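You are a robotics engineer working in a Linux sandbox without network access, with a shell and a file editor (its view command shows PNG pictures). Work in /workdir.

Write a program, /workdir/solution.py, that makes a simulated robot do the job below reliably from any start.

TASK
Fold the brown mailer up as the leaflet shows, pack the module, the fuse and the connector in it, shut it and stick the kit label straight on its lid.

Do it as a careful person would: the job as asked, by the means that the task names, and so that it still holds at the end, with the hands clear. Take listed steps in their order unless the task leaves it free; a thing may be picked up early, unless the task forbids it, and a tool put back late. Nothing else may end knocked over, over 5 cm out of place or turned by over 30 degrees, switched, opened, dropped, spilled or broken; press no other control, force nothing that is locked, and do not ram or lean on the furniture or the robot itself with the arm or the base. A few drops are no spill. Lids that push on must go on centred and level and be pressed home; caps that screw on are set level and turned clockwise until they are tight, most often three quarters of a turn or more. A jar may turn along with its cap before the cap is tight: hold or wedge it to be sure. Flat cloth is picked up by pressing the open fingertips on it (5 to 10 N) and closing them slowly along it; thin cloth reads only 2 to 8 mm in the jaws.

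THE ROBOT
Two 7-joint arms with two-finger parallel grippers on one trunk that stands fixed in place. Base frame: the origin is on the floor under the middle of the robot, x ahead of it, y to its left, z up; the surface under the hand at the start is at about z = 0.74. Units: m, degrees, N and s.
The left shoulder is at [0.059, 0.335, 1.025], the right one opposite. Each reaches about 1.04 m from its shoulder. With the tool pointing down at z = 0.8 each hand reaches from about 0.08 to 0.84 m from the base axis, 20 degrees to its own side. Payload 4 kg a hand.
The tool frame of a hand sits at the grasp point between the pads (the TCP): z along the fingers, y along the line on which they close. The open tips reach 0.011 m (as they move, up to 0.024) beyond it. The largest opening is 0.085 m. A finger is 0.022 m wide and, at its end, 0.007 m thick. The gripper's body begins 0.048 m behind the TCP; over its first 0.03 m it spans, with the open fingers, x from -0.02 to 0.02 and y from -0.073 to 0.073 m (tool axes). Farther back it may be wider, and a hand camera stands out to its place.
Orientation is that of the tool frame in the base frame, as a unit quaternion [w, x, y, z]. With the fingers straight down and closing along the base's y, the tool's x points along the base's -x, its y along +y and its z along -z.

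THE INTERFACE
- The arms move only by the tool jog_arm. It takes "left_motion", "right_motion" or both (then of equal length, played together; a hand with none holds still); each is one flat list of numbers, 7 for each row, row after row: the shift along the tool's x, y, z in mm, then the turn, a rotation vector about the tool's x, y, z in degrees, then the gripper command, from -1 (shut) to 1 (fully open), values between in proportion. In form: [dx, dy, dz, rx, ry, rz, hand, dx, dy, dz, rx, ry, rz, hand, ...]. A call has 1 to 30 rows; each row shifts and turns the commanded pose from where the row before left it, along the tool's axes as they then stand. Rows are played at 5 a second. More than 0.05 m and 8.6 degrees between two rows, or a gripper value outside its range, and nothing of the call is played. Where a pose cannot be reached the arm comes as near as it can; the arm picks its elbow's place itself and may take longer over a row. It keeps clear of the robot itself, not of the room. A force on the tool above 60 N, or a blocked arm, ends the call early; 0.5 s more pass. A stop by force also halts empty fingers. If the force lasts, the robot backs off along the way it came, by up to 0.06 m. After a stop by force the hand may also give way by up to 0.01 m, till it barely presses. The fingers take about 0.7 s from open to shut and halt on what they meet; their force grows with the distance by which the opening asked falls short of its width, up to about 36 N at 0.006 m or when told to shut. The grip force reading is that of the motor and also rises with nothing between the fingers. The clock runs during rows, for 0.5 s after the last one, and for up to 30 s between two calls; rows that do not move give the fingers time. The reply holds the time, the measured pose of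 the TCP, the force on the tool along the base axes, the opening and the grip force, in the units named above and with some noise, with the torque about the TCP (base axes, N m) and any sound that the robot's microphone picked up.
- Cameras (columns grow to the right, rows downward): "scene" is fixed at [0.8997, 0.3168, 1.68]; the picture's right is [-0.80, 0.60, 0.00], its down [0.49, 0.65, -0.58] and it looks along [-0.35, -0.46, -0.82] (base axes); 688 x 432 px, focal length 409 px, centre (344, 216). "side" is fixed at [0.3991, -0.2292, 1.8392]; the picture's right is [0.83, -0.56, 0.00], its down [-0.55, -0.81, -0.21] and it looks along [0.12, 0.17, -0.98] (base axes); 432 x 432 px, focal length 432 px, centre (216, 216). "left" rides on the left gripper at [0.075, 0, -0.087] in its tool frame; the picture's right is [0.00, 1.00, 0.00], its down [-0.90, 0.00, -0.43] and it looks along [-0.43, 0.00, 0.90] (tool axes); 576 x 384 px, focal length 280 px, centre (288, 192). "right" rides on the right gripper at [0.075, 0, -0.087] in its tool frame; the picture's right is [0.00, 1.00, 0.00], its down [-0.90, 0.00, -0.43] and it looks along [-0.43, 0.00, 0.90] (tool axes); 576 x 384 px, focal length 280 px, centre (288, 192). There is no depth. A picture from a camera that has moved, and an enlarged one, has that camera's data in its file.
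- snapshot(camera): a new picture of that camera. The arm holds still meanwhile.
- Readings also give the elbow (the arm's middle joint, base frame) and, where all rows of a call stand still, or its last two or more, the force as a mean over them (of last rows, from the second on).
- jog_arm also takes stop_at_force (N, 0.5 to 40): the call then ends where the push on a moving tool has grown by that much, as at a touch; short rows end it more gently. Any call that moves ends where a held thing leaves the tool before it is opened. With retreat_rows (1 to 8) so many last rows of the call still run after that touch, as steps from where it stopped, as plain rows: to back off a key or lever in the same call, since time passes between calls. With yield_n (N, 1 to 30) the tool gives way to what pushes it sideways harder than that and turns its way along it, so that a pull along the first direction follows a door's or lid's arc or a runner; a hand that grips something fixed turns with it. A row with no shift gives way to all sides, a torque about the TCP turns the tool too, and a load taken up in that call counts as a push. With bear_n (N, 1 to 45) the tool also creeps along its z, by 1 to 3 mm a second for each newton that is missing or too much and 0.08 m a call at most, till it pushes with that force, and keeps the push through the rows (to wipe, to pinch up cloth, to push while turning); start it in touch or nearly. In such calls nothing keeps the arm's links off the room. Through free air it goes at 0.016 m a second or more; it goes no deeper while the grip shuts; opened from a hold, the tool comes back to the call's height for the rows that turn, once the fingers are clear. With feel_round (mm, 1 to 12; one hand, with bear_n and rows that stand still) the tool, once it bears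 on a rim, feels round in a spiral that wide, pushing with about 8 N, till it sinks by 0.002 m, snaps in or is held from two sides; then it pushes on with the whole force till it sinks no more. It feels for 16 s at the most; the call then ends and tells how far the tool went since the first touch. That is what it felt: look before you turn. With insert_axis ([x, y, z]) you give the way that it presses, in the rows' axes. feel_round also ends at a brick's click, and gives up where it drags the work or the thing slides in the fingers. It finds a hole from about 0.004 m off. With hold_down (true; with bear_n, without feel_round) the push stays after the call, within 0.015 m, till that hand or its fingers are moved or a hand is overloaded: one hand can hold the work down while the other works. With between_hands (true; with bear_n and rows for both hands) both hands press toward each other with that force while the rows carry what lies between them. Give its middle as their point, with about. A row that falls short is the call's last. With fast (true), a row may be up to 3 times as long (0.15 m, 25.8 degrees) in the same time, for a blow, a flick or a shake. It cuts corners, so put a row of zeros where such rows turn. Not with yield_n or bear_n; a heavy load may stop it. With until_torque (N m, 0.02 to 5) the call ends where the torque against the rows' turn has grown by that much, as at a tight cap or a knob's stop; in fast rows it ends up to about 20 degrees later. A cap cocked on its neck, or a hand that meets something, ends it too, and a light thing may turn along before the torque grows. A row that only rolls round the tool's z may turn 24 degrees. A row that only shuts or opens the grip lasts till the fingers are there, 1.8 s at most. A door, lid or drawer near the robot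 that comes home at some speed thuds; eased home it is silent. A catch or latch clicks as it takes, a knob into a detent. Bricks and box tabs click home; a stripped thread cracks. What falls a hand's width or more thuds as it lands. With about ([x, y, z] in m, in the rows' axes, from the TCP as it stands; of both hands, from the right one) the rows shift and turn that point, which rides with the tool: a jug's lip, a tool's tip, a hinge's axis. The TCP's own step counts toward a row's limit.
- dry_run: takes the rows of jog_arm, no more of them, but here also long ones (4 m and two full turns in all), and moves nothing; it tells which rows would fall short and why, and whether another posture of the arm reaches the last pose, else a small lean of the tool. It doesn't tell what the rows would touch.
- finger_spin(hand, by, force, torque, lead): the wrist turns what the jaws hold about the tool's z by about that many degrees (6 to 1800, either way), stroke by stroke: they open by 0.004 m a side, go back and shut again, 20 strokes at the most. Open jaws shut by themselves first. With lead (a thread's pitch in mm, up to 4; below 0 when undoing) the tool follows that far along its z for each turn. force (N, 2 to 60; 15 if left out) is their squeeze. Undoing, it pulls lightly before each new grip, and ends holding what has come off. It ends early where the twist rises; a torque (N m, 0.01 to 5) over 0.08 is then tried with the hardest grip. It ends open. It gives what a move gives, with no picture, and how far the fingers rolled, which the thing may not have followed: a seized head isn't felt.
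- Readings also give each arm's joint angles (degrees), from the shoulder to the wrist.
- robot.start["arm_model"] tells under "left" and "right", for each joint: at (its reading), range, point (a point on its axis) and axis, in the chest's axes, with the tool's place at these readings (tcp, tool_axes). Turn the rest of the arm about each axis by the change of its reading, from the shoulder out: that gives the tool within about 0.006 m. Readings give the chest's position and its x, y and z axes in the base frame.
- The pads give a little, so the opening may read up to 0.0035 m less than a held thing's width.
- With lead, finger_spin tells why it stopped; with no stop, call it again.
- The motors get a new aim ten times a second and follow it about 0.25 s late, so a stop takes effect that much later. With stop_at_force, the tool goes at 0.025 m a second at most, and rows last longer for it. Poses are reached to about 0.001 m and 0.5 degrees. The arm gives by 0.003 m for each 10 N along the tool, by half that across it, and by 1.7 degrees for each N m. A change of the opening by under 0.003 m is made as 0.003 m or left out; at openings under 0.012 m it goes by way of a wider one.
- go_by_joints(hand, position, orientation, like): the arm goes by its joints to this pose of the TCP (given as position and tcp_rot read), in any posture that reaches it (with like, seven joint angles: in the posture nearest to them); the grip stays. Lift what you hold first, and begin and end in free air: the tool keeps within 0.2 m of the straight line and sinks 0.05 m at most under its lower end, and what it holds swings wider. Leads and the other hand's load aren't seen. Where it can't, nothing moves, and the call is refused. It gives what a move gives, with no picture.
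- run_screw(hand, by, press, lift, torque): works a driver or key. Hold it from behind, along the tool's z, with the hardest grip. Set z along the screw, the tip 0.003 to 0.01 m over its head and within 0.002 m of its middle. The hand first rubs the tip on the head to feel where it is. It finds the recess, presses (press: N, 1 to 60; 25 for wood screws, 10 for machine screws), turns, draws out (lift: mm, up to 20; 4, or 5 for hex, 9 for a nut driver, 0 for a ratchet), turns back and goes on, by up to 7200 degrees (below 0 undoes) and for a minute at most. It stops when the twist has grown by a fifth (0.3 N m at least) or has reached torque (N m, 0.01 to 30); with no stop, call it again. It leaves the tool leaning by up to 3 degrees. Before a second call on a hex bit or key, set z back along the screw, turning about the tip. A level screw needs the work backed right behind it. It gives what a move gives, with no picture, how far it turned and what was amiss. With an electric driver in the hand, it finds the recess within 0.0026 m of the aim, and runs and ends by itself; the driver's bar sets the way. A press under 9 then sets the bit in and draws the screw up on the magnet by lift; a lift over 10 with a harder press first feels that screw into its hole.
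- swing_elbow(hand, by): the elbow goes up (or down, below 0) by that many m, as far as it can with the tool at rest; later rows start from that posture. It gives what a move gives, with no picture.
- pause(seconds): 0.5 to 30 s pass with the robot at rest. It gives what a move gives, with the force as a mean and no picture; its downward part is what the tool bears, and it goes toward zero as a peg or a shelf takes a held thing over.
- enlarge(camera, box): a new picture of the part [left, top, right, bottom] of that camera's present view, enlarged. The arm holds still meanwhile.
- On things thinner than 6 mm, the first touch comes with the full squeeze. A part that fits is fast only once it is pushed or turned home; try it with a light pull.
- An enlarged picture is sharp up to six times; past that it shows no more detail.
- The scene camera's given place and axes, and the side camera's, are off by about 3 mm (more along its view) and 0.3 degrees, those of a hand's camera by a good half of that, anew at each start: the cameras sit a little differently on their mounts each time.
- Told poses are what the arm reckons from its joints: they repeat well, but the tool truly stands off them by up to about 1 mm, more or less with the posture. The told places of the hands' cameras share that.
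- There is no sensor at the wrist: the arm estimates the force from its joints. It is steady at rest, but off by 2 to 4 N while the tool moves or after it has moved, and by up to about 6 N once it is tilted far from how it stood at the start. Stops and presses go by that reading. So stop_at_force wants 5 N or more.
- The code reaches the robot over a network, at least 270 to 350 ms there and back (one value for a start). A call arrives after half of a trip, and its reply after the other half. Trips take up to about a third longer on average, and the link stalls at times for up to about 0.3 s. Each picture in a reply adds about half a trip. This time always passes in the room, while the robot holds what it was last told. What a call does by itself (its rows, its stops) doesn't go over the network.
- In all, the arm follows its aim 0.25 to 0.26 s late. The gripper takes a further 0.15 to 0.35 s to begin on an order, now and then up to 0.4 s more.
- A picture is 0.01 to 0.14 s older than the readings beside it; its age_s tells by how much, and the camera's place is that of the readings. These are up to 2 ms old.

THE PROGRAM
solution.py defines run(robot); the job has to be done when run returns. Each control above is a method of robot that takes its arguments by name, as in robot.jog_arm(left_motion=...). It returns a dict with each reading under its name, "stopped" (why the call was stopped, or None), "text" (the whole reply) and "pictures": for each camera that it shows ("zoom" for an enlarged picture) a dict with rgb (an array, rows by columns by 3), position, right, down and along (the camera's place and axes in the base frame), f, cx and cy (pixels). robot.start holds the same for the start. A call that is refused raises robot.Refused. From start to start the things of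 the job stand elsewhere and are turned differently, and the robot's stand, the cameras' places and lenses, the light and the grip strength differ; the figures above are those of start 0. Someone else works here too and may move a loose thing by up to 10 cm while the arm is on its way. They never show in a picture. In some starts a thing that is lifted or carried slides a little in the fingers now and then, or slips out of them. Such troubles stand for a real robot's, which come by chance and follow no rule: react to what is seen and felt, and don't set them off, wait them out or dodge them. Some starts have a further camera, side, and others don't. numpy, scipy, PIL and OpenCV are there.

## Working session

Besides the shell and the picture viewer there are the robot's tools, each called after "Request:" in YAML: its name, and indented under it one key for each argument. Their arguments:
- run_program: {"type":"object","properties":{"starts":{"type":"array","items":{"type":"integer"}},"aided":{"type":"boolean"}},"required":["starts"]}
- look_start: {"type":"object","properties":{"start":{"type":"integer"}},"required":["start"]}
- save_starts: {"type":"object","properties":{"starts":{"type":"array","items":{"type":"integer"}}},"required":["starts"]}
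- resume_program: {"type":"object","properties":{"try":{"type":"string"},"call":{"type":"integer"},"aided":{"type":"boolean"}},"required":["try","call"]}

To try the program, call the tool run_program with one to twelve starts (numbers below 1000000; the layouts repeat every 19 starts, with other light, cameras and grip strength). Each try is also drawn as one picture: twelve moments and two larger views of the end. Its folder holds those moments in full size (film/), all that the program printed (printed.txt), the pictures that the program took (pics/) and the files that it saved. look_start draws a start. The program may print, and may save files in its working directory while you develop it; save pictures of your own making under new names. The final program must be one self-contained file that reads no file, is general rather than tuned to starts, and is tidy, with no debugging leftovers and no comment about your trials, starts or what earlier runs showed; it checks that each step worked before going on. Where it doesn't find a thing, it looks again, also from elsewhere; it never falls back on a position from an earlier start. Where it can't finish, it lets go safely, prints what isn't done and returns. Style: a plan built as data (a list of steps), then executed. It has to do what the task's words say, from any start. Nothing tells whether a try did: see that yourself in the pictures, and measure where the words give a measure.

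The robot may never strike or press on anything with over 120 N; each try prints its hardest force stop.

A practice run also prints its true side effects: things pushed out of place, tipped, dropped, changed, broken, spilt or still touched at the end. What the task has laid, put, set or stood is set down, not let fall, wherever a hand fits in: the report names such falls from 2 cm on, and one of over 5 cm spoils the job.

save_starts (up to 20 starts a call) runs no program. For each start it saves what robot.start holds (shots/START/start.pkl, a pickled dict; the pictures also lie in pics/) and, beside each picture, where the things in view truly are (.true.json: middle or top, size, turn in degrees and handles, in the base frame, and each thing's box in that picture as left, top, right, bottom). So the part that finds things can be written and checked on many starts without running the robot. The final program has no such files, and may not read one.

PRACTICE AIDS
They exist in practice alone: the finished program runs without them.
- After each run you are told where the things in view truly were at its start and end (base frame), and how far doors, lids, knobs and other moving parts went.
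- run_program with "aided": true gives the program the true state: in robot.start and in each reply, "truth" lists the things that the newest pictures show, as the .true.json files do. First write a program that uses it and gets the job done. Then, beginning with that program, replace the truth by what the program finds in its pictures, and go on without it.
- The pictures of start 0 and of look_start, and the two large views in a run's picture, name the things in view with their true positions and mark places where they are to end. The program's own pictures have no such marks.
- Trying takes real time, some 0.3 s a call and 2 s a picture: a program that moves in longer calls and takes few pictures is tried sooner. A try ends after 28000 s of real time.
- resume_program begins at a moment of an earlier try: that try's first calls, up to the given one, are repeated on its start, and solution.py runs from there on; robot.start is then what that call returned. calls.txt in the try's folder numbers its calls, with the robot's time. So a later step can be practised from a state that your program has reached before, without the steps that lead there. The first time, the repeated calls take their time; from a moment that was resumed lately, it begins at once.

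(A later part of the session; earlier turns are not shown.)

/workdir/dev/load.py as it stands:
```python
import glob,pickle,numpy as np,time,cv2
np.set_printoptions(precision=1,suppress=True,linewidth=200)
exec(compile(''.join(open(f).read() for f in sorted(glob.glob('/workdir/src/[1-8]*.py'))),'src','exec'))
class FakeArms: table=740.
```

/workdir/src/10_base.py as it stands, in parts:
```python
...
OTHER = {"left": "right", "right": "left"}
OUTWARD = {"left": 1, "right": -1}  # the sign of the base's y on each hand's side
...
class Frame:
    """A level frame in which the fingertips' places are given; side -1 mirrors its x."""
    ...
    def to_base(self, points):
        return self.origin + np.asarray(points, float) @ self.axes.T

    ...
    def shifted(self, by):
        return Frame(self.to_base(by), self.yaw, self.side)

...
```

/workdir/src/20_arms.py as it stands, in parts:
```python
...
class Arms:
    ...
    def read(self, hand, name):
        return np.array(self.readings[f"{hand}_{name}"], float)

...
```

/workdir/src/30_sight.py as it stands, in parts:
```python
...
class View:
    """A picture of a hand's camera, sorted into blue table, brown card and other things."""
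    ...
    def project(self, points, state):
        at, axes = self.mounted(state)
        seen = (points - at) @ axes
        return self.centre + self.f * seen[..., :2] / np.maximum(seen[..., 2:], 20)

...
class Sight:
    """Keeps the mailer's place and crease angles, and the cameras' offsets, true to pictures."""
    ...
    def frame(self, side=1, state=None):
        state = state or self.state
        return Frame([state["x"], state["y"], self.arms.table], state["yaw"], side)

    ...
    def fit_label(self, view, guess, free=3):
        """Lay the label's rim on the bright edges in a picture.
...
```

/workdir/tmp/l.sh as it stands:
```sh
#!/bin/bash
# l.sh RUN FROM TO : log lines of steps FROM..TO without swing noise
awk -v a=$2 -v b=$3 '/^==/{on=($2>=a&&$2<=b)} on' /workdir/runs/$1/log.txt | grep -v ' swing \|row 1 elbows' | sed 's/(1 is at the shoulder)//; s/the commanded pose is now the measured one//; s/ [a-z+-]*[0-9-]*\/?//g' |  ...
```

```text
truly, parts that move: brown mailer right outer wall turns from 90 (shut) to 0 (open) degrees: -0 at the start, -0 to 90.5 on the way, 89.5 at the end; brown mailer right wall top turns from 90 (shut) to 0 (open) degrees: 0 at the start, 0 to 98.8 on the way, 92.4 at the end; brown mailer right inner wall turns from 90 (shut) to 0 (open) degrees: 0 at the start, 0 to 109.2 on the way, 86.9 at the end; brown mailer right front ear turns from 90 (shut) to 0 (open) degrees: -0 at the start, -52.2 to 154.1 on the way, 89.5 at the end; brown mailer right back ear turns from 90 (shut) to 0 (open) degrees: 0 at the start, -41.7 to 157.2 on the way, 89.5 at the end; brown mailer front wall turns from 90 (shut) to 0 (open) degrees: 0 at the start, 0 to 153.1 on the way, 89.2 at the end; brown mailer left inner wall turns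 from 90 (shut) to 0 (open) degrees: 0 at the start, 0 to 109.7 on the way, 91.1 at the end; brown mailer back wall turns from 90 (shut) to 0 (open) degrees: -0 at the start, -0 to 150.1 on the way, 91.2 at the end

start 4: the program ran to its end; ended at 1253 s after 480 calls; force stops 0; side effects: none; picture: runs/077_start4/film.png
truly, at the start (base frame, m): brown mailer middle [0.448, 0.055, 0.741], turned -71.0 degrees; module middle [0.611, 0.402, 0.749], turned 122.0 degrees; brown mailer inside top [0.452, 0.056, 0.743], turned -71.0 degrees; fuse middle [0.457, 0.342, 0.75], turned 18.0 degrees; connector middle [0.365, 0.367, 0.751], turned -89.0 degrees; kit label middle [0.461, -0.242, 0.815], turned -92.0 degrees; brown mailer front wall middle [0.368, 0.027, 0.741], turned to 0.0 degrees (shut 90.0, open 0.0); brown mailer right front ear middle [0.406, -0.079, 0.741], turned to -0.0 degrees (shut 90.0, open 0.0); brown mailer right outer wall middle [0.488, -0.058, 0.741], turned to -0.0 degrees (shut 90.0, open 0.0); brown mailer right wall top middle [0.499, -0.089, 0.741], turned to 0.0 degrees (shut 90.0, open 0.0); brown mailer right inner wall middle [0.509, -0.119, 0.741], turned to 0.0 degrees (shut 90.0, open 0.0); brown mailer left front ear middle [0.331, 0.133, 0.741], turned to -0.0 degrees (shut 90.0, open 0.0); brown mailer right back ear middle [0.565, -0.023, 0.741], turned to 0.0 degrees (shut 90.0, open 0.0); brown mailer back wall middle [0.529, 0.084, 0.741], turned to -0.0 degrees (shut 90.0, open 0.0); brown mailer left outer wall middle [0.408, 0.168, 0.741], turned to -0.0 degrees (shut 90.0, open 0.0); label feeder middle [0.509, -0.244, 0.777], turned -92.0 degrees
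truly, at the end (base frame, m): brown mailer middle [0.396, 0.114, 0.741], turned 90.0 degrees; module middle [0.396, 0.113, 0.752], turned -180.0 degrees; brown mailer inside top [0.392, 0.114, 0.743], turned 90.0 degrees; fuse middle [0.392, 0.061, 0.753], turned 1.0 degrees; kit label middle [0.395, 0.114, 0.799], turned -90.0 degrees; brown mailer right wall top middle [0.396, 0.202, 0.799], turned to 92.7 degrees (shut 90.0, open 0.0); brown mailer right outer wall middle [0.396, 0.205, 0.771], turned to 89.5 degrees (shut 90.0, open 0.0); brown mailer right lid wing middle [0.396, 0.193, 0.776], turned to 93.4 degrees (shut 90.0, open 0.0); brown mailer right back ear middle [0.365, 0.202, 0.769], turned to 89.5 degrees (shut 90.0, open 0.0); brown mailer right inner wall middle [0.396, 0.198, 0.771], turned to 86.6 degrees (shut 90.0, open 0.0); label feeder middle [0.509, -0.244, 0.777], turned -92.0 degrees; brown mailer right front ear middle [0.428, 0.202, 0.77], turned to 89.5 degrees (shut 90.0, open 0.0); brown mailer lid middle [0.396, 0.114, 0.797], turned to 91.2 degrees (shut 90.0, open 0.0); brown mailer back wall middle [0.341, 0.114, 0.771], turned to 91.2 degrees (shut 90.0, open 0.0); brown mailer front wall middle [0.453, 0.115, 0.77], turned to 89.2 degrees (shut 90.0, open 0.0); brown mailer tuck flap middle [0.45, 0.115, 0.769], turned to 88.3 degrees (shut 90.0, open 0.0)
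truly, parts that move: brown mailer front wall turns from 90 (shut) to 0 (open) degrees: 0 at the start, 0 to 149.1 on the way, 89.2 at the end; brown mailer right front ear turns from 90 (shut) to 0 (open) degrees: -0 at the start, -37 to 154.1 on the way, 89.5 at the end; brown mailer right outer wall turns from 90 (shut) to 0 (open) degrees: -0 at the start, -0 to 90.5 on the way, 89.5 at the end; brown mailer right wall top turns from 90 (shut) to 0 (open) degrees: 0 at the start, 0 to 98.8 on the way, 92.7 at the end; brown mailer right inner wall turns from 90 (shut) to 0 (open) degrees: 0 at the start, 0 to 110.2 on the way, 86.6 at the end; brown mailer left front ear turns from 90 (shut) to 0 (open) degrees: -0 at the start, -37 to 152.5 on the way, 89.5 at the end; brown mailer right back ear turns from 90 (shut) to 0 (open) degrees: 0 at the start, -37.4 to 154.4 on the way, 89.5 at the end; brown mailer back wall turns from 90 (shut) to 0 (open) degrees: -0 at the start, -0 to 149.1 on the way, 91.2 at the end

start 7: the program ran to its end; ended at 1229 s after 469 calls; force stops 0; side effects: none; picture: runs/077_start7/film.png
truly, at the start (base frame, m): brown mailer middle [0.47, 0.029, 0.741], turned 61.0 degrees; module middle [0.402, 0.503, 0.749], turned 127.0 degrees; brown mailer inside top [0.466, 0.031, 0.743], turned 61.0 degrees; fuse middle [0.306, 0.344, 0.75], turned 171.0 degrees; connector middle [0.614, 0.29, 0.751], turned -180.0 degrees; kit label middle [0.525, -0.259, 0.815], turned -78.0 degrees; brown mailer left back ear middle [0.341, -0.028, 0.741], turned to 0.0 degrees (shut 90.0, open 0.0); brown mailer left outer wall middle [0.411, -0.076, 0.741], turned to -0.0 degrees (shut 90.0, open 0.0); brown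 mailer left wall top middle [0.395, -0.104, 0.741], turned to 0.0 degrees (shut 90.0, open 0.0); brown mailer left inner wall middle [0.379, -0.131, 0.741], turned to 0.0 degrees (shut 90.0, open 0.0); brown mailer back wall middle [0.395, 0.071, 0.741], turned to -0.0 degrees (shut 90.0, open 0.0); brown mailer left lid wing middle [0.272, 0.025, 0.741], turned to 0.0 degrees (shut 90.0, open 0.0); brown mailer left front ear middle [0.488, -0.11, 0.741], turned to -0.0 degrees (shut 90.0, open 0.0); brown mailer lid middle [0.322, 0.112, 0.741], turned to -0.0 degrees (shut 90.0, open 0.0); brown mailer front wall middle [0.544, -0.013, 0.741], turned to 0.0 degrees (shut 90.0, open 0.0); brown mailer right back ear middle [0.451, 0.168, 0.741], turned to 0.0 degrees (shut 90.0, open 0.0)
truly, at the end (base frame, m): brown mailer middle [0.44, 0.104, 0.741], turned 91.0 degrees; module middle [0.438, 0.101, 0.752], turned -179.0 degrees; brown mailer inside top [0.436, 0.104, 0.743], turned 91.0 degrees; fuse middle [0.438, 0.05, 0.753], turned -178.0 degrees; connector middle [0.438, 0.156, 0.754], turned 179.0 degrees; kit label middle [0.44, 0.102, 0.799], turned -90.0 degrees; brown mailer right wall top middle [0.439, 0.191, 0.799], turned to 93.2 degrees (shut 90.0, open 0.0); brown mailer right back ear middle [0.408, 0.191, 0.769], turned to 89.5 degrees (shut 90.0, open 0.0); brown mailer right outer wall middle [0.439, 0.195, 0.771], turned to 89.5 degrees (shut 90.0, open 0.0); brown mailer right lid wing middle [0.439, 0.182, 0.776], turned to 92.4 degrees (shut 90.0, open 0.0); brown mailer right inner wall middle [0.439, 0.187, 0.771], turned to 86.1 degrees (shut 90.0, open 0.0); brown mailer right front ear middle [0.471, 0.192, 0.769], turned to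 89.5 degrees (shut 90.0, open 0.0); label feeder middle [0.572, -0.25, 0.777], turned -78.0 degrees; green plug middle [0.306, -0.588, 0.746], turned -90.0 degrees; brown mailer lid middle [0.44, 0.104, 0.797], turned to 91.3 degrees (shut 90.0, open 0.0); green lead middle [0.449, -0.61, 0.743]
truly, parts that move: brown mailer left back ear turns from 90 (shut) to 0 (open) degrees: 0 at the start, -33.8 to 158.7 on the way, 89.5 at the end; brown mailer left outer wall turns from 90 (shut) to 0 (open) degrees: -0 at the start, -0 to 90.6 on the way, 89.5 at the end; brown mailer left wall top turns from 90 (shut) to 0 (open) degrees: 0 at the start, 0 to 98.5 on the way, 93.3 at the end; brown mailer left inner wall turns from 90 (shut) to 0 (open) degrees: 0 at the start, 0 to 100.4 on the way, 86 at the end; brown mailer back wall turns from 90 (shut) to 0 (open) degrees: -0 at the start, -0 to 148.3 on the way, 91.1 at the end; brown mailer left lid wing turns from 90 (shut) to 0 (open) degrees: 0 at the start, -1.4 to 156.2 on the way, 92.9 at the end; brown mailer left front ear turns from 90 (shut) to 0 (open) degrees: -0 at the start, -59.6 to 154.5 on the way, 89.5 at the end; brown mailer lid turns from 90 (shut) to 0 (open) degrees: -0 at the start, -19.3 to 91.5 on the way, 91.3 at the end

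start 8: the program ran to its end; ended at 1271 s after 495 calls; force stops 0; side effects: none; picture: runs/077_start8/film.png
truly, at the start (base frame, m): brown mailer middle [0.388, 0.01, 0.741], turned -60.0 degrees; module middle [0.631, 0.289, 0.749], turned -137.0 degrees; brown mailer inside top [0.391, 0.012, 0.743], turned -60.0 degrees; fuse middle [0.388, 0.283, 0.75], turned -173.0 degrees; connector middle [0.536, 0.254, 0.751], turned 180.0 degrees; kit label middle [0.518, -0.344, 0.815], turned -63.0 degrees; label feeder middle [0.561, -0.321, 0.777], turned -63.0 degrees; brown mailer right inner wall middle [0.479, -0.15, 0.741], turned to 0.0 degrees (shut 90.0, open 0.0); brown mailer right wall top middle [0.463, -0.122, 0.741], turned to 0.0 degrees (shut 90.0, open 0.0); brown mailer right outer wall middle [0.447, -0.094, 0.741], turned to -0.0 degrees (shut 90.0, open 0.0); brown mailer right back ear middle [0.517, -0.046, 0.741], turned to 0.0 degrees (shut 90.0, open 0.0); brown mailer right front ear middle [0.37, -0.129, 0.741], turned to -0.0 degrees (shut 90.0, open 0.0); brown mailer left lid wing middle [0.486, 0.182, 0.741], turned to 0.0 degrees (shut 90.0, open 0.0); brown mailer right lid wing middle [0.586, 0.007, 0.741], turned to 0.0 degrees (shut 90.0, open 0.0); brown mailer left back ear middle [0.405, 0.15, 0.741], turned to 0.0 degrees (shut 90.0, open 0.0); leaflet middle [0.794, -0.029, 0.873], turned -97.0 degrees
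truly, at the end (base frame, m): brown mailer middle [0.404, 0.027, 0.741], turned 91.0 degrees; module middle [0.403, 0.024, 0.752], turned -179.0 degrees; brown mailer inside top [0.4, 0.026, 0.743], turned 91.0 degrees; fuse middle [0.4, -0.028, 0.753], turned -178.0 degrees; connector middle [0.4, 0.078, 0.754], turned 178.0 degrees; kit label middle [0.4, 0.026, 0.799], turned -87.0 degrees; label feeder middle [0.561, -0.321, 0.777], turned -63.0 degrees; brown mailer right wall top middle [0.403, 0.114, 0.799], turned to 92.7 degrees (shut 90.0, open 0.0); brown mailer right outer wall middle [0.403, 0.118, 0.771], turned to 89.5 degrees (shut 90.0, open 0.0); brown mailer right back ear middle [0.372, 0.114, 0.769], turned to 89.5 degrees (shut 90.0, open 0.0); brown mailer right inner wall middle [0.403, 0.11, 0.771], turned to 86.6 degrees (shut 90.0, open 0.0); brown mailer right lid wing middle [0.403, 0.105, 0.776], turned to 93.3 degrees (shut 90.0, open 0.0); brown mailer right front ear middle [0.435, 0.115, 0.769], turned to 89.5 degrees (shut 90.0, open 0.0); green plug middle [0.356, -0.638, 0.746], turned -90.0 degrees; brown mailer left wall top middle [0.406, -0.061, 0.799], turned to 92.5 degrees (shut 90.0, open 0.0); brown mailer left outer wall middle [0.406, -0.065, 0.771], turned to 89.5 degrees (shut 90.0, open 0.0)
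truly, parts that move: brown mailer right inner wall turns from 90 (shut) to 0 (open) degrees: 0 at the start, 0 to 109 on the way, 86.6 at the end; brown mailer right wall top turns from 90 (shut) to 0 (open) degrees: 0 at the start, 0 to 98.7 on the way, 92.7 at the end; brown mailer right outer wall turns from 90 (shut) to 0 (open) degrees: -0 at the start, -0 to 90.5 on the way, 89.5 at the end; brown mailer right back ear turns from 90 (shut) to 0 (open) degrees: 0 at the start, -36.5 to 159.4 on the way, 89.5 at the end; brown mailer right front ear turns from 90 (shut) to 0 (open) degrees: -0 at the start, -53.9 to 153.2 on the way, 89.5 at the end; brown mailer left lid wing turns from 90 (shut) to 0 (open) degrees: 0 at the start, -1.4 to 155.6 on the way, 92.6 at the end; brown mailer right lid wing turns from 90 (shut) to 0 (open) degrees: 0 at the start, -5.2 to 157.5 on the way, 93.3 at the end; brown mailer left back ear turns from 90 (shut) to 0 (open) degrees: 0 at the start, -36.5 to 161.8 on the way, 89.5 at the end

start 9: the program ran to its end; ended at 1147 s after 447 calls; force stops 0; side effects: none; picture: runs/077_start9/film.png
truly, at the start (base frame, m): brown mailer middle [0.461, -0.043, 0.741], turned 141.0 degrees; module middle [0.5, 0.316, 0.749], turned -69.0 degrees; brown mailer inside top [0.459, -0.046, 0.743], turned 141.0 degrees; fuse middle [0.397, 0.313, 0.75], turned -158.0 degrees; connector middle [0.555, 0.176, 0.751], turned -126.0 degrees; kit label middle [0.324, -0.421, 0.815], turned -55.0 degrees; brown mailer back wall middle [0.407, -0.109, 0.741], turned to -0.0 degrees (shut 90.0, open 0.0); brown mailer left back ear middle [0.494, -0.179, 0.741], turned to 0.0 degrees (shut 90.0, open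 0.0); brown mailer lid middle [0.354, -0.173, 0.741], turned to -0.0 degrees (shut 90.0, open 0.0); brown mailer left outer wall middle [0.554, -0.119, 0.741], turned to -0.0 degrees (shut 90.0, open 0.0); brown mailer left lid wing middle [0.431, -0.238, 0.741], turned to 0.0 degrees (shut 90.0, open 0.0); brown mailer left wall top middle [0.579, -0.139, 0.741], turned to 0.0 degrees (shut 90.0, open 0.0); brown mailer right front ear middle [0.428, 0.094, 0.741], turned to -0.0 degrees (shut 90.0, open 0.0); brown mailer right back ear middle [0.321, -0.036, 0.741], turned to 0.0 degrees (shut 90.0, open 0.0); brown mailer front wall middle [0.515, 0.023, 0.741], turned to 0.0 degrees (shut 90.0, open 0.0); brown mailer left inner wall middle [0.603, -0.16, 0.741], turned to 0.0 degrees (shut 90.0, open 0.0)
truly, at the end (base frame, m): brown mailer middle [0.473, -0.022, 0.741], turned 90.0 degrees; brown mailer inside top [0.469, -0.022, 0.743], turned 90.0 degrees; fuse middle [0.47, -0.073, 0.753], turned -180.0 degrees; connector middle [0.472, 0.033, 0.754], turned 179.0 degrees; kit label middle [0.324, -0.421, 0.815], turned -55.0 degrees; label feeder middle [0.364, -0.393, 0.777], turned -55.0 degrees; brown mailer left wall top middle [0.473, -0.11, 0.799], turned to 92.3 degrees (shut 90.0, open 0.0); green plug middle [0.356, -0.688, 0.746], turned -90.0 degrees; brown mailer right wall top middle [0.473, 0.066, 0.799], turned to 91.9 degrees (shut 90.0, open 0.0); brown mailer left back ear middle [0.442, -0.109, 0.769], turned to 89.5 degrees (shut 90.0, open 0.0); brown mailer left outer wall middle [0.473, -0.113, 0.771], turned to 89.5 degrees (shut 90.0, open 0.0); brown mailer right back ear middle [0.442, 0.066, 0.769], turned to 89.5 degrees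 (shut 90.0, open 0.0); brown mailer right outer wall middle [0.473, 0.069, 0.771], turned to 89.5 degrees (shut 90.0, open 0.0); brown mailer left inner wall middle [0.473, -0.106, 0.771], turned to 87.0 degrees (shut 90.0, open 0.0); brown mailer left lid wing middle [0.473, -0.1, 0.776], turned to 92.7 degrees (shut 90.0, open 0.0); brown mailer right lid wing middle [0.473, 0.057, 0.776], turned to 92.1 degrees (shut 90.0, open 0.0)
truly, parts that move: brown mailer back wall turns from 90 (shut) to 0 (open) degrees: -0 at the start, -0 to 149.2 on the way, 90.9 at the end; brown mailer left back ear turns from 90 (shut) to 0 (open) degrees: 0 at the start, -37.9 to 159.2 on the way, 89.5 at the end; brown mailer lid turns from 90 (shut) to 0 (open) degrees: -0 at the start, -20 to 91.5 on the way, 91.5 at the end; brown mailer left outer wall turns from 90 (shut) to 0 (open) degrees: -0 at the start, -0 to 90.5 on the way, 89.5 at the end; brown mailer left lid wing turns from 90 (shut) to 0 (open) degrees: 0 at the start, -1.4 to 155.8 on the way, 92.7 at the end; brown mailer left wall top turns from 90 (shut) to 0 (open) degrees: 0 at the start, 0 to 98.8 on the way, 92.3 at the end; brown mailer right front ear turns from 90 (shut) to 0 (open) degrees: -0 at the start, -55.9 to 153.9 on the way, 89.5 at the end; brown mailer right back ear turns from 90 (shut) to 0 (open) degrees: 0 at the start, -37.9 to 156.1 on the way, 89.5 at the end
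19 trouble: the label isn't where it should be
19 trouble: the label isn't where it should be
19 trouble: the label isn't where it should be

start 10: the program ran to its end; ended at 1328 s after 495 calls; force stops 0; side effects: none; picture: runs/077_start10/film.png
truly, at the start (base frame, m): brown mailer middle [0.593, -0.166, 0.741], turned 120.0 degrees; module middle [0.619, 0.118, 0.749], turned 65.0 degrees; brown mailer inside top [0.59, -0.168, 0.743], turned 120.0 degrees; fuse middle [0.727, 0.053, 0.75], turned -110.0 degrees; connector middle [0.491, 0.142, 0.751], turned -94.0 degrees; kit label middle [0.512, -0.43, 0.815], turned -110.0 degrees; brown mailer back wall middle [0.519, -0.209, 0.741], turned to -0.0 degrees (shut 90.0, open 0.0); brown mailer left back ear middle [0.577, -0.305, 0.741], turned to 0.0 degrees (shut 90.0, open 0.0); brown mailer lid middle [0.447, -0.251, 0.741], turned to -0.0 degrees (shut 90.0, open 0.0); brown mailer left lid wing middle [0.497, -0.339, 0.741], turned to 0.0 degrees (shut 90.0, open 0.0); brown mailer right inner wall middle [0.5, -0.007, 0.741], turned to 0.0 degrees (shut 90.0, open 0.0); brown mailer left outer wall middle [0.654, -0.27, 0.741], turned to -0.0 degrees (shut 90.0, open 0.0); label feeder middle [0.557, -0.446, 0.777], turned -110.0 degrees; brown mailer left wall top middle [0.67, -0.298, 0.741], turned to 0.0 degrees (shut 90.0, open 0.0); brown mailer tuck flap middle [0.377, -0.292, 0.741], turned to -0.0 degrees (shut 90.0, open 0.0); brown mailer right wall top middle [0.516, -0.034, 0.741], turned to 0.0 degrees (shut 90.0, open 0.0)
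truly, at the end (base frame, m): brown mailer middle [0.443, -0.038, 0.741], turned 89.0 degrees; module middle [0.443, -0.041, 0.752], turned -1.0 degrees; brown mailer inside top [0.439, -0.038, 0.743], turned 89.0 degrees; fuse middle [0.44, -0.092, 0.753], turned -179.0 degrees; connector middle [0.446, 0.014, 0.754], turned -3.0 degrees; kit label middle [0.44, -0.039, 0.799], turned -92.0 degrees; label feeder middle [0.557, -0.446, 0.777], turned -110.0 degrees; brown mailer left wall top middle [0.441, -0.126, 0.799], turned to 93.2 degrees (shut 90.0, open 0.0); brown mailer left outer wall middle [0.441, -0.129, 0.771], turned to 89.5 degrees (shut 90.0, open 0.0); brown mailer left back ear middle [0.41, -0.125, 0.769], turned to 89.5 degrees (shut 90.0, open 0.0); brown mailer left lid wing middle [0.441, -0.117, 0.776], turned to 91.4 degrees (shut 90.0, open 0.0); brown mailer left inner wall middle [0.441, -0.122, 0.771], turned to 86.1 degrees (shut 90.0, open 0.0); brown mailer left front ear middle [0.473, -0.127, 0.769], turned to 89.5 degrees (shut 90.0, open 0.0); brown mailer right wall top middle [0.445, 0.049, 0.799], turned to 93.8 degrees (shut 90.0, open 0.0); brown mailer lid middle [0.443, -0.038, 0.797], turned to 91.3 degrees (shut 90.0, open 0.0); brown mailer right back ear middle [0.414, 0.05, 0.769], turned to 89.5 degrees (shut 90.0, open 0.0)
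truly, parts that move: brown mailer back wall turns from 90 (shut) to 0 (open) degrees: -0 at the start, -0 to 149.7 on the way, 91.2 at the end; brown mailer left back ear turns from 90 (shut) to 0 (open) degrees: 0 at the start, -40 to 158.4 on the way, 89.5 at the end; brown mailer lid turns from 90 (shut) to 0 (open) degrees: -0 at the start, -21.2 to 91.4 on the way, 91.3 at the end; brown mailer left lid wing turns from 90 (shut) to 0 (open) degrees: 0 at the start, -1.4 to 153.6 on the way, 91.4 at the end; brown mailer right inner wall turns from 90 (shut) to 0 (open) degrees: 0 at the start, 0 to 99.5 on the way, 85.5 at the end; brown mailer left outer wall turns from 90 (shut) to 0 (open) degrees: -0 at the start, -0 to 90.5 on the way, 89.5 at the end; brown mailer left wall top turns from 90 (shut) to 0 (open) degrees: 0 at the start, 0 to 97.8 on the way, 93.2 at the end; brown mailer tuck flap turns from 90 (shut) to 0 (open) degrees: -0 at the start, -0.3 to 116 on the way, 88.3 at the end

start 11: the program ran to its end; ended at 1226 s after 475 calls; force stops 0; side effects: none; picture: runs/077_start11/film.png
truly, at the start (base frame, m): brown mailer middle [0.647, -0.022, 0.741], turned 68.0 degrees; module middle [0.704, 0.374, 0.749], turned -46.0 degrees; brown mailer inside top [0.643, -0.021, 0.743], turned 68.0 degrees; fuse middle [0.455, 0.186, 0.75], turned -14.0 degrees; connector middle [0.565, 0.336, 0.751], turned 176.0 degrees; kit label middle [0.421, -0.346, 0.815], turned -105.0 degrees; brown mailer left lid wing middle [0.452, -0.053, 0.741], turned to 0.0 degrees (shut 90.0, open 0.0); brown mailer left back ear middle [0.527, -0.096, 0.741], turned to 0.0 degrees (shut 90.0, open 0.0); brown mailer right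 lid wing middle [0.526, 0.134, 0.741], turned to 0.0 degrees (shut 90.0, open 0.0); brown mailer left wall top middle [0.591, -0.164, 0.741], turned to 0.0 degrees (shut 90.0, open 0.0); brown mailer left inner wall middle [0.579, -0.193, 0.741], turned to 0.0 degrees (shut 90.0, open 0.0); brown mailer lid middle [0.49, 0.04, 0.741], turned to -0.0 degrees (shut 90.0, open 0.0); brown mailer left outer wall middle [0.603, -0.134, 0.741], turned to -0.0 degrees (shut 90.0, open 0.0); brown mailer back wall middle [0.568, 0.009, 0.741], turned to -0.0 degrees (shut 90.0, open 0.0); brown mailer tuck flap middle [0.415, 0.07, 0.741], turned to -0.0 degrees (shut 90.0, open 0.0); label feeder middle [0.468, -0.358, 0.777], turned -105.0 degrees
truly, at the end (base frame, m): brown mailer middle [0.538, 0.058, 0.741], turned 91.0 degrees; module middle [0.535, 0.057, 0.752], turned 1.0 degrees; brown mailer inside top [0.534, 0.058, 0.743], turned 91.0 degrees; fuse middle [0.537, 0.005, 0.753], turned 2.0 degrees; connector middle [0.535, 0.112, 0.754], turned 180.0 degrees; kit label middle [0.532, 0.056, 0.799], turned -93.0 degrees; label feeder middle [0.468, -0.358, 0.777], turned -105.0 degrees; brown mailer right wall top middle [0.535, 0.146, 0.799], turned to 93.0 degrees (shut 90.0, open 0.0); brown mailer right back ear middle [0.504, 0.145, 0.769], turned to 89.5 degrees (shut 90.0, open 0.0); brown mailer right outer wall middle [0.535, 0.149, 0.771], turned to 89.5 degrees (shut 90.0, open 0.0); brown mailer right lid wing middle [0.535, 0.137, 0.776], turned to 90.9 degrees (shut 90.0, open 0.0); brown mailer right inner wall middle [0.536, 0.142, 0.771], turned to 86.3 degrees (shut 90.0, open 0.0); brown mailer right front ear middle [0.567, 0.147, 0.769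], turned to 89.5 degrees (shut 90.0, open 0.0); green plug middle [0.456, -0.688, 0.746], turned -90.0 degrees; brown mailer back wall middle [0.482, 0.057, 0.771], turned to 91.2 degrees (shut 90.0, open 0.0); brown mailer lid middle [0.537, 0.058, 0.797], turned to 91.2 degrees (shut 90.0, open 0.0)
truly, parts that move: brown mailer left lid wing turns from 90 (shut) to 0 (open) degrees: 0 at the start, -1.4 to 155.1 on the way, 92.1 at the end; brown mailer left back ear turns from 90 (shut) to 0 (open) degrees: 0 at the start, -37.1 to 156.9 on the way, 89.5 at the end; brown mailer right lid wing turns from 90 (shut) to 0 (open) degrees: 0 at the start, -6.2 to 154 on the way, 90.9 at the end; brown mailer left wall top turns from 90 (shut) to 0 (open) degrees: 0 at the start, 0 to 99.1 on the way, 89.3 at the end; brown mailer left inner wall turns from 90 (shut) to 0 (open) degrees: 0 at the start, 0 to 99.1 on the way, 90 at the end; brown mailer lid turns from 90 (shut) to 0 (open) degrees: -0 at the start, -20 to 91.5 on the way, 91.2 at the end; brown mailer left outer wall turns from 90 (shut) to 0 (open) degrees: -0 at the start, -0 to 90.6 on the way, 89.5 at the end; brown mailer back wall turns from 90 (shut) to 0 (open) degrees: -0 at the start, -0 to 149 on the way, 91.2 at the end

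start 16: the program ran to its end; ended at 1387 s after 522 calls; force stops 1, the hardest at 64 N; side effects: none; picture: runs/077_start16/film.png
truly, at the start (base frame, m): brown mailer middle [0.354, 0.114, 0.741], turned -107.0 degrees; module middle [0.381, 0.504, 0.749], turned 46.0 degrees; brown mailer inside top [0.358, 0.112, 0.743], turned -107.0 degrees; fuse middle [0.305, 0.36, 0.75], turned 29.0 degrees; connector middle [0.51, 0.33, 0.751], turned 156.0 degrees; kit label middle [0.28, -0.229, 0.815], turned -113.0 degrees; brown mailer right back ear middle [0.401, -0.019, 0.741], turned to 0.0 degrees (shut 90.0, open 0.0); brown mailer right outer wall middle [0.318, -0.001, 0.741], turned to -0.0 degrees (shut 90.0, open 0.0); brown mailer right wall top middle [0.308, -0.032, 0.741], turned to 0.0 degrees (shut 90.0, open 0.0); brown mailer right inner wall middle [0.299, -0.062, 0.741], turned to 0.0 degrees (shut 90.0, open 0.0); brown mailer back wall middle [0.436, 0.088, 0.741], turned to -0.0 degrees (shut 90.0, open 0.0); brown mailer right lid wing middle [0.486, -0.034, 0.741], turned to 0.0 degrees (shut 90.0, open 0.0); brown mailer right front ear middle [0.24, 0.032, 0.741], turned to -0.0 degrees (shut 90.0, open 0.0); brown mailer lid middle [0.516, 0.063, 0.741], turned to -0.0 degrees (shut 90.0, open 0.0); brown mailer front wall middle [0.273, 0.139, 0.741], turned to 0.0 degrees (shut 90.0, open 0.0); label feeder middle [0.324, -0.248, 0.777], turned -113.0 degrees
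truly, at the end (base frame, m): brown mailer middle [0.501, 0.026, 0.741], turned 93.0 degrees; module middle [0.5, 0.025, 0.752], turned 3.0 degrees; brown mailer inside top [0.497, 0.026, 0.743], turned 93.0 degrees; fuse middle [0.5, -0.028, 0.753], turned 4.0 degrees; connector middle [0.497, 0.08, 0.754], turned -179.0 degrees; kit label middle [0.499, 0.029, 0.799], turned -87.0 degrees; label feeder middle [0.324, -0.248, 0.777], turned -113.0 degrees; green plug middle [0.306, -0.588, 0.746], turned -90.0 degrees; brown mailer right wall top middle [0.497, 0.114, 0.799], turned to 93.3 degrees (shut 90.0, open 0.0); green lead middle [0.449, -0.61, 0.743]; brown mailer right back ear middle [0.466, 0.112, 0.769], turned to 89.5 degrees (shut 90.0, open 0.0); green plug middle [0.306, -0.632, 0.746], turned -90.0 degrees; brown mailer right outer wall middle [0.497, 0.117, 0.771], turned to 89.5 degrees (shut 90.0, open 0.0); brown mailer right lid wing middle [0.497, 0.105, 0.776], turned to 91.1 degrees (shut 90.0, open 0.0); brown mailer right inner wall middle [0.498, 0.11, 0.771], turned to 86.0 degrees (shut 90.0, open 0.0); brown mailer left wall top middle [0.505, -0.062, 0.799], turned to 92.1 degrees (shut 90.0, open 0.0)
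truly, parts that move: brown mailer right back ear turns from 90 (shut) to 0 (open) degrees: 0 at the start, -37.5 to 154.8 on the way, 89.5 at the end; brown mailer right outer wall turns from 90 (shut) to 0 (open) degrees: -0 at the start, -0 to 90.5 on the way, 89.5 at the end; brown mailer right wall top turns from 90 (shut) to 0 (open) degrees: 0 at the start, 0 to 98.6 on the way, 93.3 at the end; brown mailer right inner wall turns from 90 (shut) to 0 (open) degrees: 0 at the start, 0 to 100.1 on the way, 86 at the end; brown mailer back wall turns from 90 (shut) to 0 (open) degrees: -0 at the start, -0 to 149.1 on the way, 91.2 at the end; brown mailer right lid wing turns from 90 (shut) to 0 (open) degrees: 0 at the start, -6.7 to 154.1 on the way, 91.1 at the end; brown mailer right front ear turns from 90 (shut) to 0 (open) degrees: -0 at the start, -57 to 155.7 on the way, 89.5 at the end; brown mailer lid turns from 90 (shut) to 0 (open) degrees: -0 at the start, -19.8 to 91.4 on the way, 91.2 at the end
4 trouble: stopped in row 5 (left hand): the force on the tool passed its limit at 64 N (the readings are from after the stop) (forearm on the robot's body); the commanded pose is now the measured one
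12 trouble: the module isn't in the fingers

start 17: the program ran to its end; ended at 1287 s after 477 calls; force stops 0; side effects: none; picture: runs/077_start17/film.png
truly, at the start (base frame, m): brown mailer middle [0.598, -0.126, 0.741], turned 107.0 degrees; module middle [0.506, 0.246, 0.749], turned 160.0 degrees; brown mailer inside top [0.595, -0.127, 0.743], turned 107.0 degrees; fuse middle [0.414, 0.278, 0.75], turned 119.0 degrees; connector middle [0.683, 0.136, 0.751], turned -78.0 degrees; kit label middle [0.44, -0.45, 0.815], turned -125.0 degrees; brown mailer back wall middle [0.516, -0.151, 0.741], turned to -0.0 degrees (shut 90.0, open 0.0); brown mailer left back ear middle [0.55, -0.258, 0.741], turned to 0.0 degrees (shut 90.0, open 0.0); brown mailer left lid wing middle [0.464, -0.272, 0.741], turned to 0.0 degrees (shut 90.0, open 0.0); brown mailer lid middle [0.436, -0.175, 0.741], turned to -0.0 degrees (shut 90.0, open 0.0); brown mailer left outer wall middle [0.633, -0.241, 0.741], turned to -0.0 degrees (shut 90.0, open 0.0); brown mailer tuck flap middle [0.359, -0.198, 0.741], turned to -0.0 degrees (shut 90.0, open 0.0); brown mailer left wall top middle [0.642, -0.272, 0.741], turned to 0.0 degrees (shut 90.0, open 0.0); brown mailer right lid wing middle [0.406, -0.079, 0.741], turned to 0.0 degrees (shut 90.0, open 0.0); brown mailer right back ear middle [0.485, -0.043, 0.741], turned to 0.0 degrees (shut 90.0, open 0.0); brown mailer left inner wall middle [0.652, -0.302, 0.741], turned to 0.0 degrees (shut 90.0, open 0.0)
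truly, at the end (base frame, m): brown mailer middle [0.513, 0.001, 0.741], turned 92.0 degrees; brown mailer inside top [0.509, 0.001, 0.743], turned 92.0 degrees; fuse middle [0.512, -0.053, 0.753], turned -177.0 degrees; kit label middle [0.509, 0.001, 0.799], turned -86.0 degrees; label feeder middle [0.479, -0.478, 0.777], turned -125.0 degrees; brown mailer right wall top middle [0.509, 0.089, 0.799], turned to 93.0 degrees (shut 90.0, open 0.0); brown mailer left wall top middle [0.516, -0.086, 0.799], turned to 92.3 degrees (shut 90.0, open 0.0); brown mailer right back ear middle [0.478, 0.088, 0.769], turned to 89.5 degrees (shut 90.0, open 0.0); brown mailer left back ear middle [0.485, -0.087, 0.769], turned to 89.5 degrees (shut 90.0, open 0.0); brown mailer right outer wall middle [0.509, 0.092, 0.771], turned to 89.5 degrees (shut 90.0, open 0.0); brown mailer right inner wall middle [0.51, 0.085, 0.771], turned to 86.3 degrees (shut 90.0, open 0.0); brown mailer left outer wall middle [0.516, -0.09, 0.771], turned to 89.5 degrees (shut 90.0, open 0.0); brown mailer right lid wing middle [0.509, 0.08, 0.776], turned to 93.2 degrees (shut 90.0, open 0.0); brown mailer left inner wall middle [0.516, -0.082, 0.771], turned to 87.0 degrees (shut 90.0, open 0.0); brown mailer left lid wing middle [0.515, -0.077, 0.776], turned to 92.6 degrees (shut 90.0, open 0.0); brown mailer right front ear middle [0.541, 0.09, 0.769], turned to 89.5 degrees (shut 90.0, open 0.0)
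truly, parts that move: brown mailer back wall turns from 90 (shut) to 0 (open) degrees: -0 at the start, -0 to 149.4 on the way, 91.1 at the end; brown mailer left back ear turns from 90 (shut) to 0 (open) degrees: 0 at the start, -38.6 to 157.9 on the way, 89.5 at the end; brown mailer left lid wing turns from 90 (shut) to 0 (open) degrees: 0 at the start, -1.4 to 155.8 on the way, 92.6 at the end; brown mailer lid turns from 90 (shut) to 0 (open) degrees: -0 at the start, -20.3 to 91.5 on the way, 91.3 at the end; brown mailer left outer wall turns from 90 (shut) to 0 (open) degrees: -0 at the start, -0 to 90.5 on the way, 89.5 at the end; brown mailer tuck flap turns from 90 (shut) to 0 (open) degrees: -0 at the start, -0.3 to 117.5 on the way, 88.3 at the end; brown mailer left wall top turns from 90 (shut) to 0 (open) degrees: 0 at the start, 0 to 98.1 on the way, 92.3 at the end; brown mailer right lid wing turns from 90 (shut) to 0 (open) degrees: 0 at the start, -6 to 156.3 on the way, 93.2 at the end
13 trouble: the fuse isn't in the fingers

start 18: the program ran to its end; ended at 1259 s after 467 calls; force stops 0; side effects: none; picture: runs/077_start18/film.png
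truly, at the start (base frame, m): brown mailer middle [0.615, 0.012, 0.741], turned 139.0 degrees; module middle [0.575, 0.318, 0.749], turned -40.0 degrees; brown mailer inside top [0.612, 0.009, 0.743], turned 139.0 degrees; fuse middle [0.722, 0.196, 0.75], turned -73.0 degrees; connector middle [0.454, 0.24, 0.751], turned 91.0 degrees; kit label middle [0.728, -0.336, 0.815], turned -80.0 degrees; brown mailer lid middle [0.504, -0.116, 0.741], turned to -0.0 degrees (shut 90.0, open 0.0); brown mailer left lid wing middle [0.58, -0.183, 0.741], turned to 0.0 degrees (shut 90.0, open 0.0); brown mailer tuck flap middle [0.452, -0.177, 0.741], turned to -0.0 degrees (shut 90.0, open 0.0); brown mailer back wall middle [0.559, -0.053, 0.741], turned to -0.0 degrees (shut 90.0, open 0.0); brown mailer left back ear middle [0.645, -0.125, 0.741], turned to 0.0 degrees (shut 90.0, open 0.0); brown mailer right lid wing middle [0.427, -0.051, 0.741], turned to 0.0 degrees (shut 90.0, open 0.0); brown mailer right back ear middle [0.475, 0.022, 0.741], turned to 0.0 degrees (shut 90.0, open 0.0); brown mailer left outer wall middle [0.706, -0.066, 0.741], turned to -0.0 degrees (shut 90.0, open 0.0); brown mailer right inner wall middle [0.475, 0.132, 0.741], turned to 0.0 degrees (shut 90.0, open 0.0); brown mailer left wall top middle [0.73, -0.087, 0.741], turned to 0.0 degrees (shut 90.0, open 0.0)
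truly, at the end (base frame, m): brown mailer middle [0.511, 0.005, 0.741], turned 90.0 degrees; module middle [0.509, 0.003, 0.752], turned 0.0 degrees; brown mailer inside top [0.507, 0.005, 0.743], turned 90.0 degrees; fuse middle [0.507, -0.049, 0.753], turned 1.0 degrees; connector middle [0.508, 0.058, 0.754], turned 180.0 degrees; kit label middle [0.509, 0.009, 0.799], turned -87.0 degrees; brown mailer right wall top middle [0.51, 0.093, 0.799], turned to 93.1 degrees (shut 90.0, open 0.0); brown mailer left wall top middle [0.511, -0.082, 0.799], turned to 91.5 degrees (shut 90.0, open 0.0); brown mailer right back ear middle [0.479, 0.093, 0.769], turned to 89.5 degrees (shut 90.0, open 0.0); brown mailer right outer wall middle [0.51, 0.096, 0.771], turned to 89.5 degrees (shut 90.0, open 0.0); brown mailer left back ear middle [0.48, -0.082, 0.769], turned to 89.5 degrees (shut 90.0, open 0.0); brown mailer right inner wall middle [0.51, 0.089, 0.771], turned to 86.2 degrees (shut 90.0, open 0.0); brown mailer right lid wing middle [0.51, 0.084, 0.776], turned to 91.2 degrees (shut 90.0, open 0.0); brown mailer left outer wall middle [0.511, -0.086, 0.771], turned to 89.5 degrees (shut 90.0, open 0.0); brown mailer left inner wall middle [0.511, -0.079, 0.771], turned to 87.8 degrees (shut 90.0, open 0.0); brown mailer left lid wing middle [0.51, -0.073, 0.776], turned to 94.2 degrees (shut 90.0, open 0.0)
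truly, parts that move: brown mailer lid turns from 90 (shut) to 0 (open) degrees: -0 at the start, -20.7 to 91.5 on the way, 91.3 at the end; brown mailer left lid wing turns from 90 (shut) to 0 (open) degrees: 0 at the start, -1.5 to 158.2 on the way, 94.2 at the end; brown mailer tuck flap turns from 90 (shut) to 0 (open) degrees: -0 at the start, -0.6 to 116.2 on the way, 88.2 at the end; brown mailer back wall turns from 90 (shut) to 0 (open) degrees: -0 at the start, -0 to 149.6 on the way, 91.1 at the end; brown mailer left back ear turns from 90 (shut) to 0 (open) degrees: 0 at the start, -39.7 to 159.6 on the way, 89.5 at the end; brown mailer right lid wing turns from 90 (shut) to 0 (open) degrees: 0 at the start, -5.9 to 153.9 on the way, 91.2 at the end; brown mailer right back ear turns from 90 (shut) to 0 (open) degrees: 0 at the start, -39.7 to 156 on the way, 89.5 at the end; brown mailer left outer wall turns from 90 (shut) to 0 (open) degrees: -0 at the start, -0 to 90.5 on the way, 89.5 at the end
```

```bash
cd /workdir; for s in 1 2 3 4 7 8 9 10 11 16 17 18; do echo "--- $s" $(grep 'label fit' runs/077_start$s/log.txt | sed 's/.*fit//; s/, /,/g') $(python3 -c "
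import pickle;print(pickle.load(open('runs/077_start$s/state20.pkl','rb'))['label'][1].__round__())" 2>/dev/null); done; tmp/l.sh 077_start16 4 4 230; grep -n 'STOP\|reach\|hand  row\|TROUBLE\|thud' runs/077_start*/log.txt | grep -v 'row 1 elbows' | cut -c5-150
```

```text
--- 1 [2.0,-0.5,-0.5] [1.9,-0.4,-0.3] [2.8,-0.1,-2.6] [-1.5,1.2,0.5] 282
--- 2 [1.1,-1.1,-2.6] [1.2,-1.3,-2.5] [1.3,3.4,-2.3] [-0.3,-2.0,1.3] 232
--- 3 [3.8,-1.3,1.5] [4.3,-1.2,1.0] [3.8,1.3,-2.2] [-0.5,-2.7,0.5] 241
--- 4 [4.4,-2.2,3.7] [4.5,-2.0,3.6] [-0.4,2.8,-1.2] [-0.1,-0.6,0.1] 268
--- 7 [-2.2,0.3,0.0] [-1.8,0.1,0.0] [1.7,0.1,-0.5] [0.8,0.7,-0.7] 282
--- 8 [2.7,-0.1,3.7] [3.2,0.3,3.7] [0.2,-0.4,-1.8] [1.7,-2.7,1.7] 298
--- 9
--- 10 [-1.1,-0.4,-1.9] [-1.2,-0.3,-1.6] [0.5,4.6,-1.3] [-0.3,-2.7,-1.1] 250
--- 11 [2.9,-0.8,3.7] [2.9,-0.7,3.5] [1.1,5.0,3.1] [0.1,-5.9,-4.7] 255
--- 16 [1.5,-2.9,1.0] [1.5,-2.4,1.2] [-4.0,0.9,0.7] [-3.3,-1.1,0.7] 247
--- 17 [0.9,1.1,1.2] [0.6,1.0,0.9] [-0.1,1.5,-2.7] [0.3,-2.4,1.5] 235
--- 18 [1.9,0.7,3.8] [1.9,0.2,3.6] [-2.1,1.0,0.7] [-2.3,0.2,2.4] 280
== 4 raise the front wall #79 t=217 [14, 26, 143] [18, -36, 143]
  #82 l (423,3,359) err -1.2 0.9 0.0 mis 4 B87/87
  #87 STOP stopped in row 5 (left hand): the force on the tool passed its limit at 64 N (the readings are from after the 
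  #87 TROUBLE stopped in row 5 (left hand): the force on the tool passed its limit at 64 N (the readings are from after the stop) (forearm on the robot's body);  ['raise_front', 'look', 'travel', 'move']
  #95 l (424,6,358) err -1.4 -0.1 0.5 mis 6 B83/83
  #102 r (427,4,359) err 1.9 -1.9 0.6 mis 0 B83/83
  #123 lr (428,4,359) err 1.8 -1.7 -0.1 mis 1 B83/83 F93/91
/077_start10/log.txt:98:  #438 STOP stopped in row 6 (right hand): the held thing left the tool; the commanded pose is now the measured one
/077_start10/log.txt:104:  #458 STOP stopped in row 5 (right hand): the held thing left the tool; the commanded pose is now the measured one
/077_start11/log.txt:54:  #300 STOP stopped in row 22 (right hand): the held thing left the tool; the commanded pose is now the measured one
/077_start11/log.txt:85:  #420 STOP stopped in row 7 (right hand): the held thing left the tool; the commanded pose is now the measured one
/077_start16/log.txt:19:  #87 STOP stopped in row 5 (left hand): the force on the tool passed its limit at 64 N (the readings are from after the 
/077_start16/log.txt:20:  #87 TROUBLE stopped in row 5 (left hand): the force on the tool passed its limit at 64 N (the readings are from after th
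/077_start16/log.txt:84:  #331 TROUBLE the module isn't in the fingers ['pack', 'pk', 'pick', 'check_held']
/077_start16/log.txt:123:  #465 STOP stopped in row 10 (right hand): the held thing left the tool; the commanded pose is now the measured one
/077_start17/log.txt:68:  #327 TROUBLE the fuse isn't in the fingers ['pack', 'pk', 'pick', 'check_held']
/077_start18/log.txt:90:  #412 STOP stopped in row 5 (right hand): the held thing left the tool; the commanded pose is now the measured one
/077_start3/log.txt:23:  #126 right hand  row 7 (row 7: joint 4 at its end (1 is at the shoulder); short by 0.021 m and 0.0 degrees) elbows [0.089
/077_start3/log.txt:26:  #128 right hand  row 1 (row 1: joint 4 at its end (1 is at the shoulder); short by 0.011 m and 0.0 degrees) elbows [0.089
/077_start7/log.txt:92:  #413 STOP stopped in row 5 (right hand): the held thing left the tool; the commanded pose is now the measured one
/077_start8/log.txt:97:  #439 STOP stopped in row 10 (right hand): the held thing left the tool; the commanded pose is now the measured one
/077_start9/log.txt:51:  #270 STOP stopped in row 24 (left hand): the held thing left the tool; the commanded pose is now the measured one
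/077_start9/log.txt:94:  #437 TROUBLE the label isn't where it should be ['lay_label', 'take_label', 'fl', 'fit_label']
/077_start9/log.txt:95:  #442 TROUBLE the label isn't where it should be ['lay_label', 'take_label', 'fl', 'fit_label']
/077_start9/log.txt:96:  #447 TROUBLE the label isn't where it should be ['lay_label', 'take_label', 'fl', 'fit_label']
```

```bash
cd /workdir; cat > tmp/lab2.py <<'E'
exec(open('dev/load.py').read())
import json,re,sys
from PIL import Image
def pic(f):
    d=json.load(open(f[:-4]+'.json')); d['rgb']=np.array(Image.open(f).convert('RGB')); return d
D={}
for s in (1,2,3,4,7,8,10,11,16,17,18):
    fs=sorted(glob.glob(f'runs/077_start{s}/pics/*.png'))
    st=pickle.load(open(f'runs/077_start{s}/state20.pkl','rb'))
    S=Sight(FakeArms); S.state=st['state']
    hand='right' if 'left' in fs[-2] else 'left'
    m=S.frame(); place=Frame(m.to_base([0,1.6,59]),m.yaw+180,-OUTWARD[hand])
    D[s]=(S,View(OTHER[hand],pic(fs[-2])),place.shifted(Z*90),pic(fs[-2])['rgb'],fs[-2])
if __name__=='__main__':
    ims=[]
    for s,(S,v,g,rgb,f) in D.items():
        c=v.project(g.origin,S.state).astype(int); print(s,f[-14:],S.fit_label(v,g,5),np.percentile(v.light[c[1]-25:c[1]+25,c[0]-25:c[0]+25],90).round(2))
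        ims.append(cv2.resize(rgb[c[1]-70:c[1]+70,c[0]-85:c[0]+85,::-1],None,fx=2,fy=2))
    fs=sorted(glob.glob(f'runs/077_start9/pics/*.png')); print(fs[-4:]); ims.append(cv2.resize(pic(fs[-1])['rgb'][...,::-1],(340,280)))
    cv2.imwrite('tmp/a.png',np.vstack([np.hstack(ims[i:i+4]) for i in range(0,12,4)]))
E
python3 tmp/lab2.py
```

```text
1 s/529_left.png [ 1.1  0.5 -2.3] 1.9
2 s/537_left.png [ 1.1  4.2 -1.8] 2.0
3 s/519_left.png [ 3.1  1.9 -2. ] 1.93
4 s/520_left.png [-1.1  3.8 -1.5] 1.92
7 s/508_left.png [-0.3 10.8  4. ] 2.02
8 s/536_left.png [-0.5  0.2 -0.9] 2.01
10 s/536_left.png [ 0.1  5.4 -1.2] 1.99Traceback (most recent call last):
  File "/workdir/tmp/lab2.py", line 17, in <module>
    c=v.project(g.origin,S.state).astype(int); print(s,f[-14:],S.fit_label(v,g,5),np.percentile(v.light[c[1]-25:c[1]+25,c[0]-25:c[0]+25],90).round(2))
                                                               ~~~~~~~~~~~^^^^^^^
  File "src", line 652, in fit_label
Trouble: the label isn't where it should be
```

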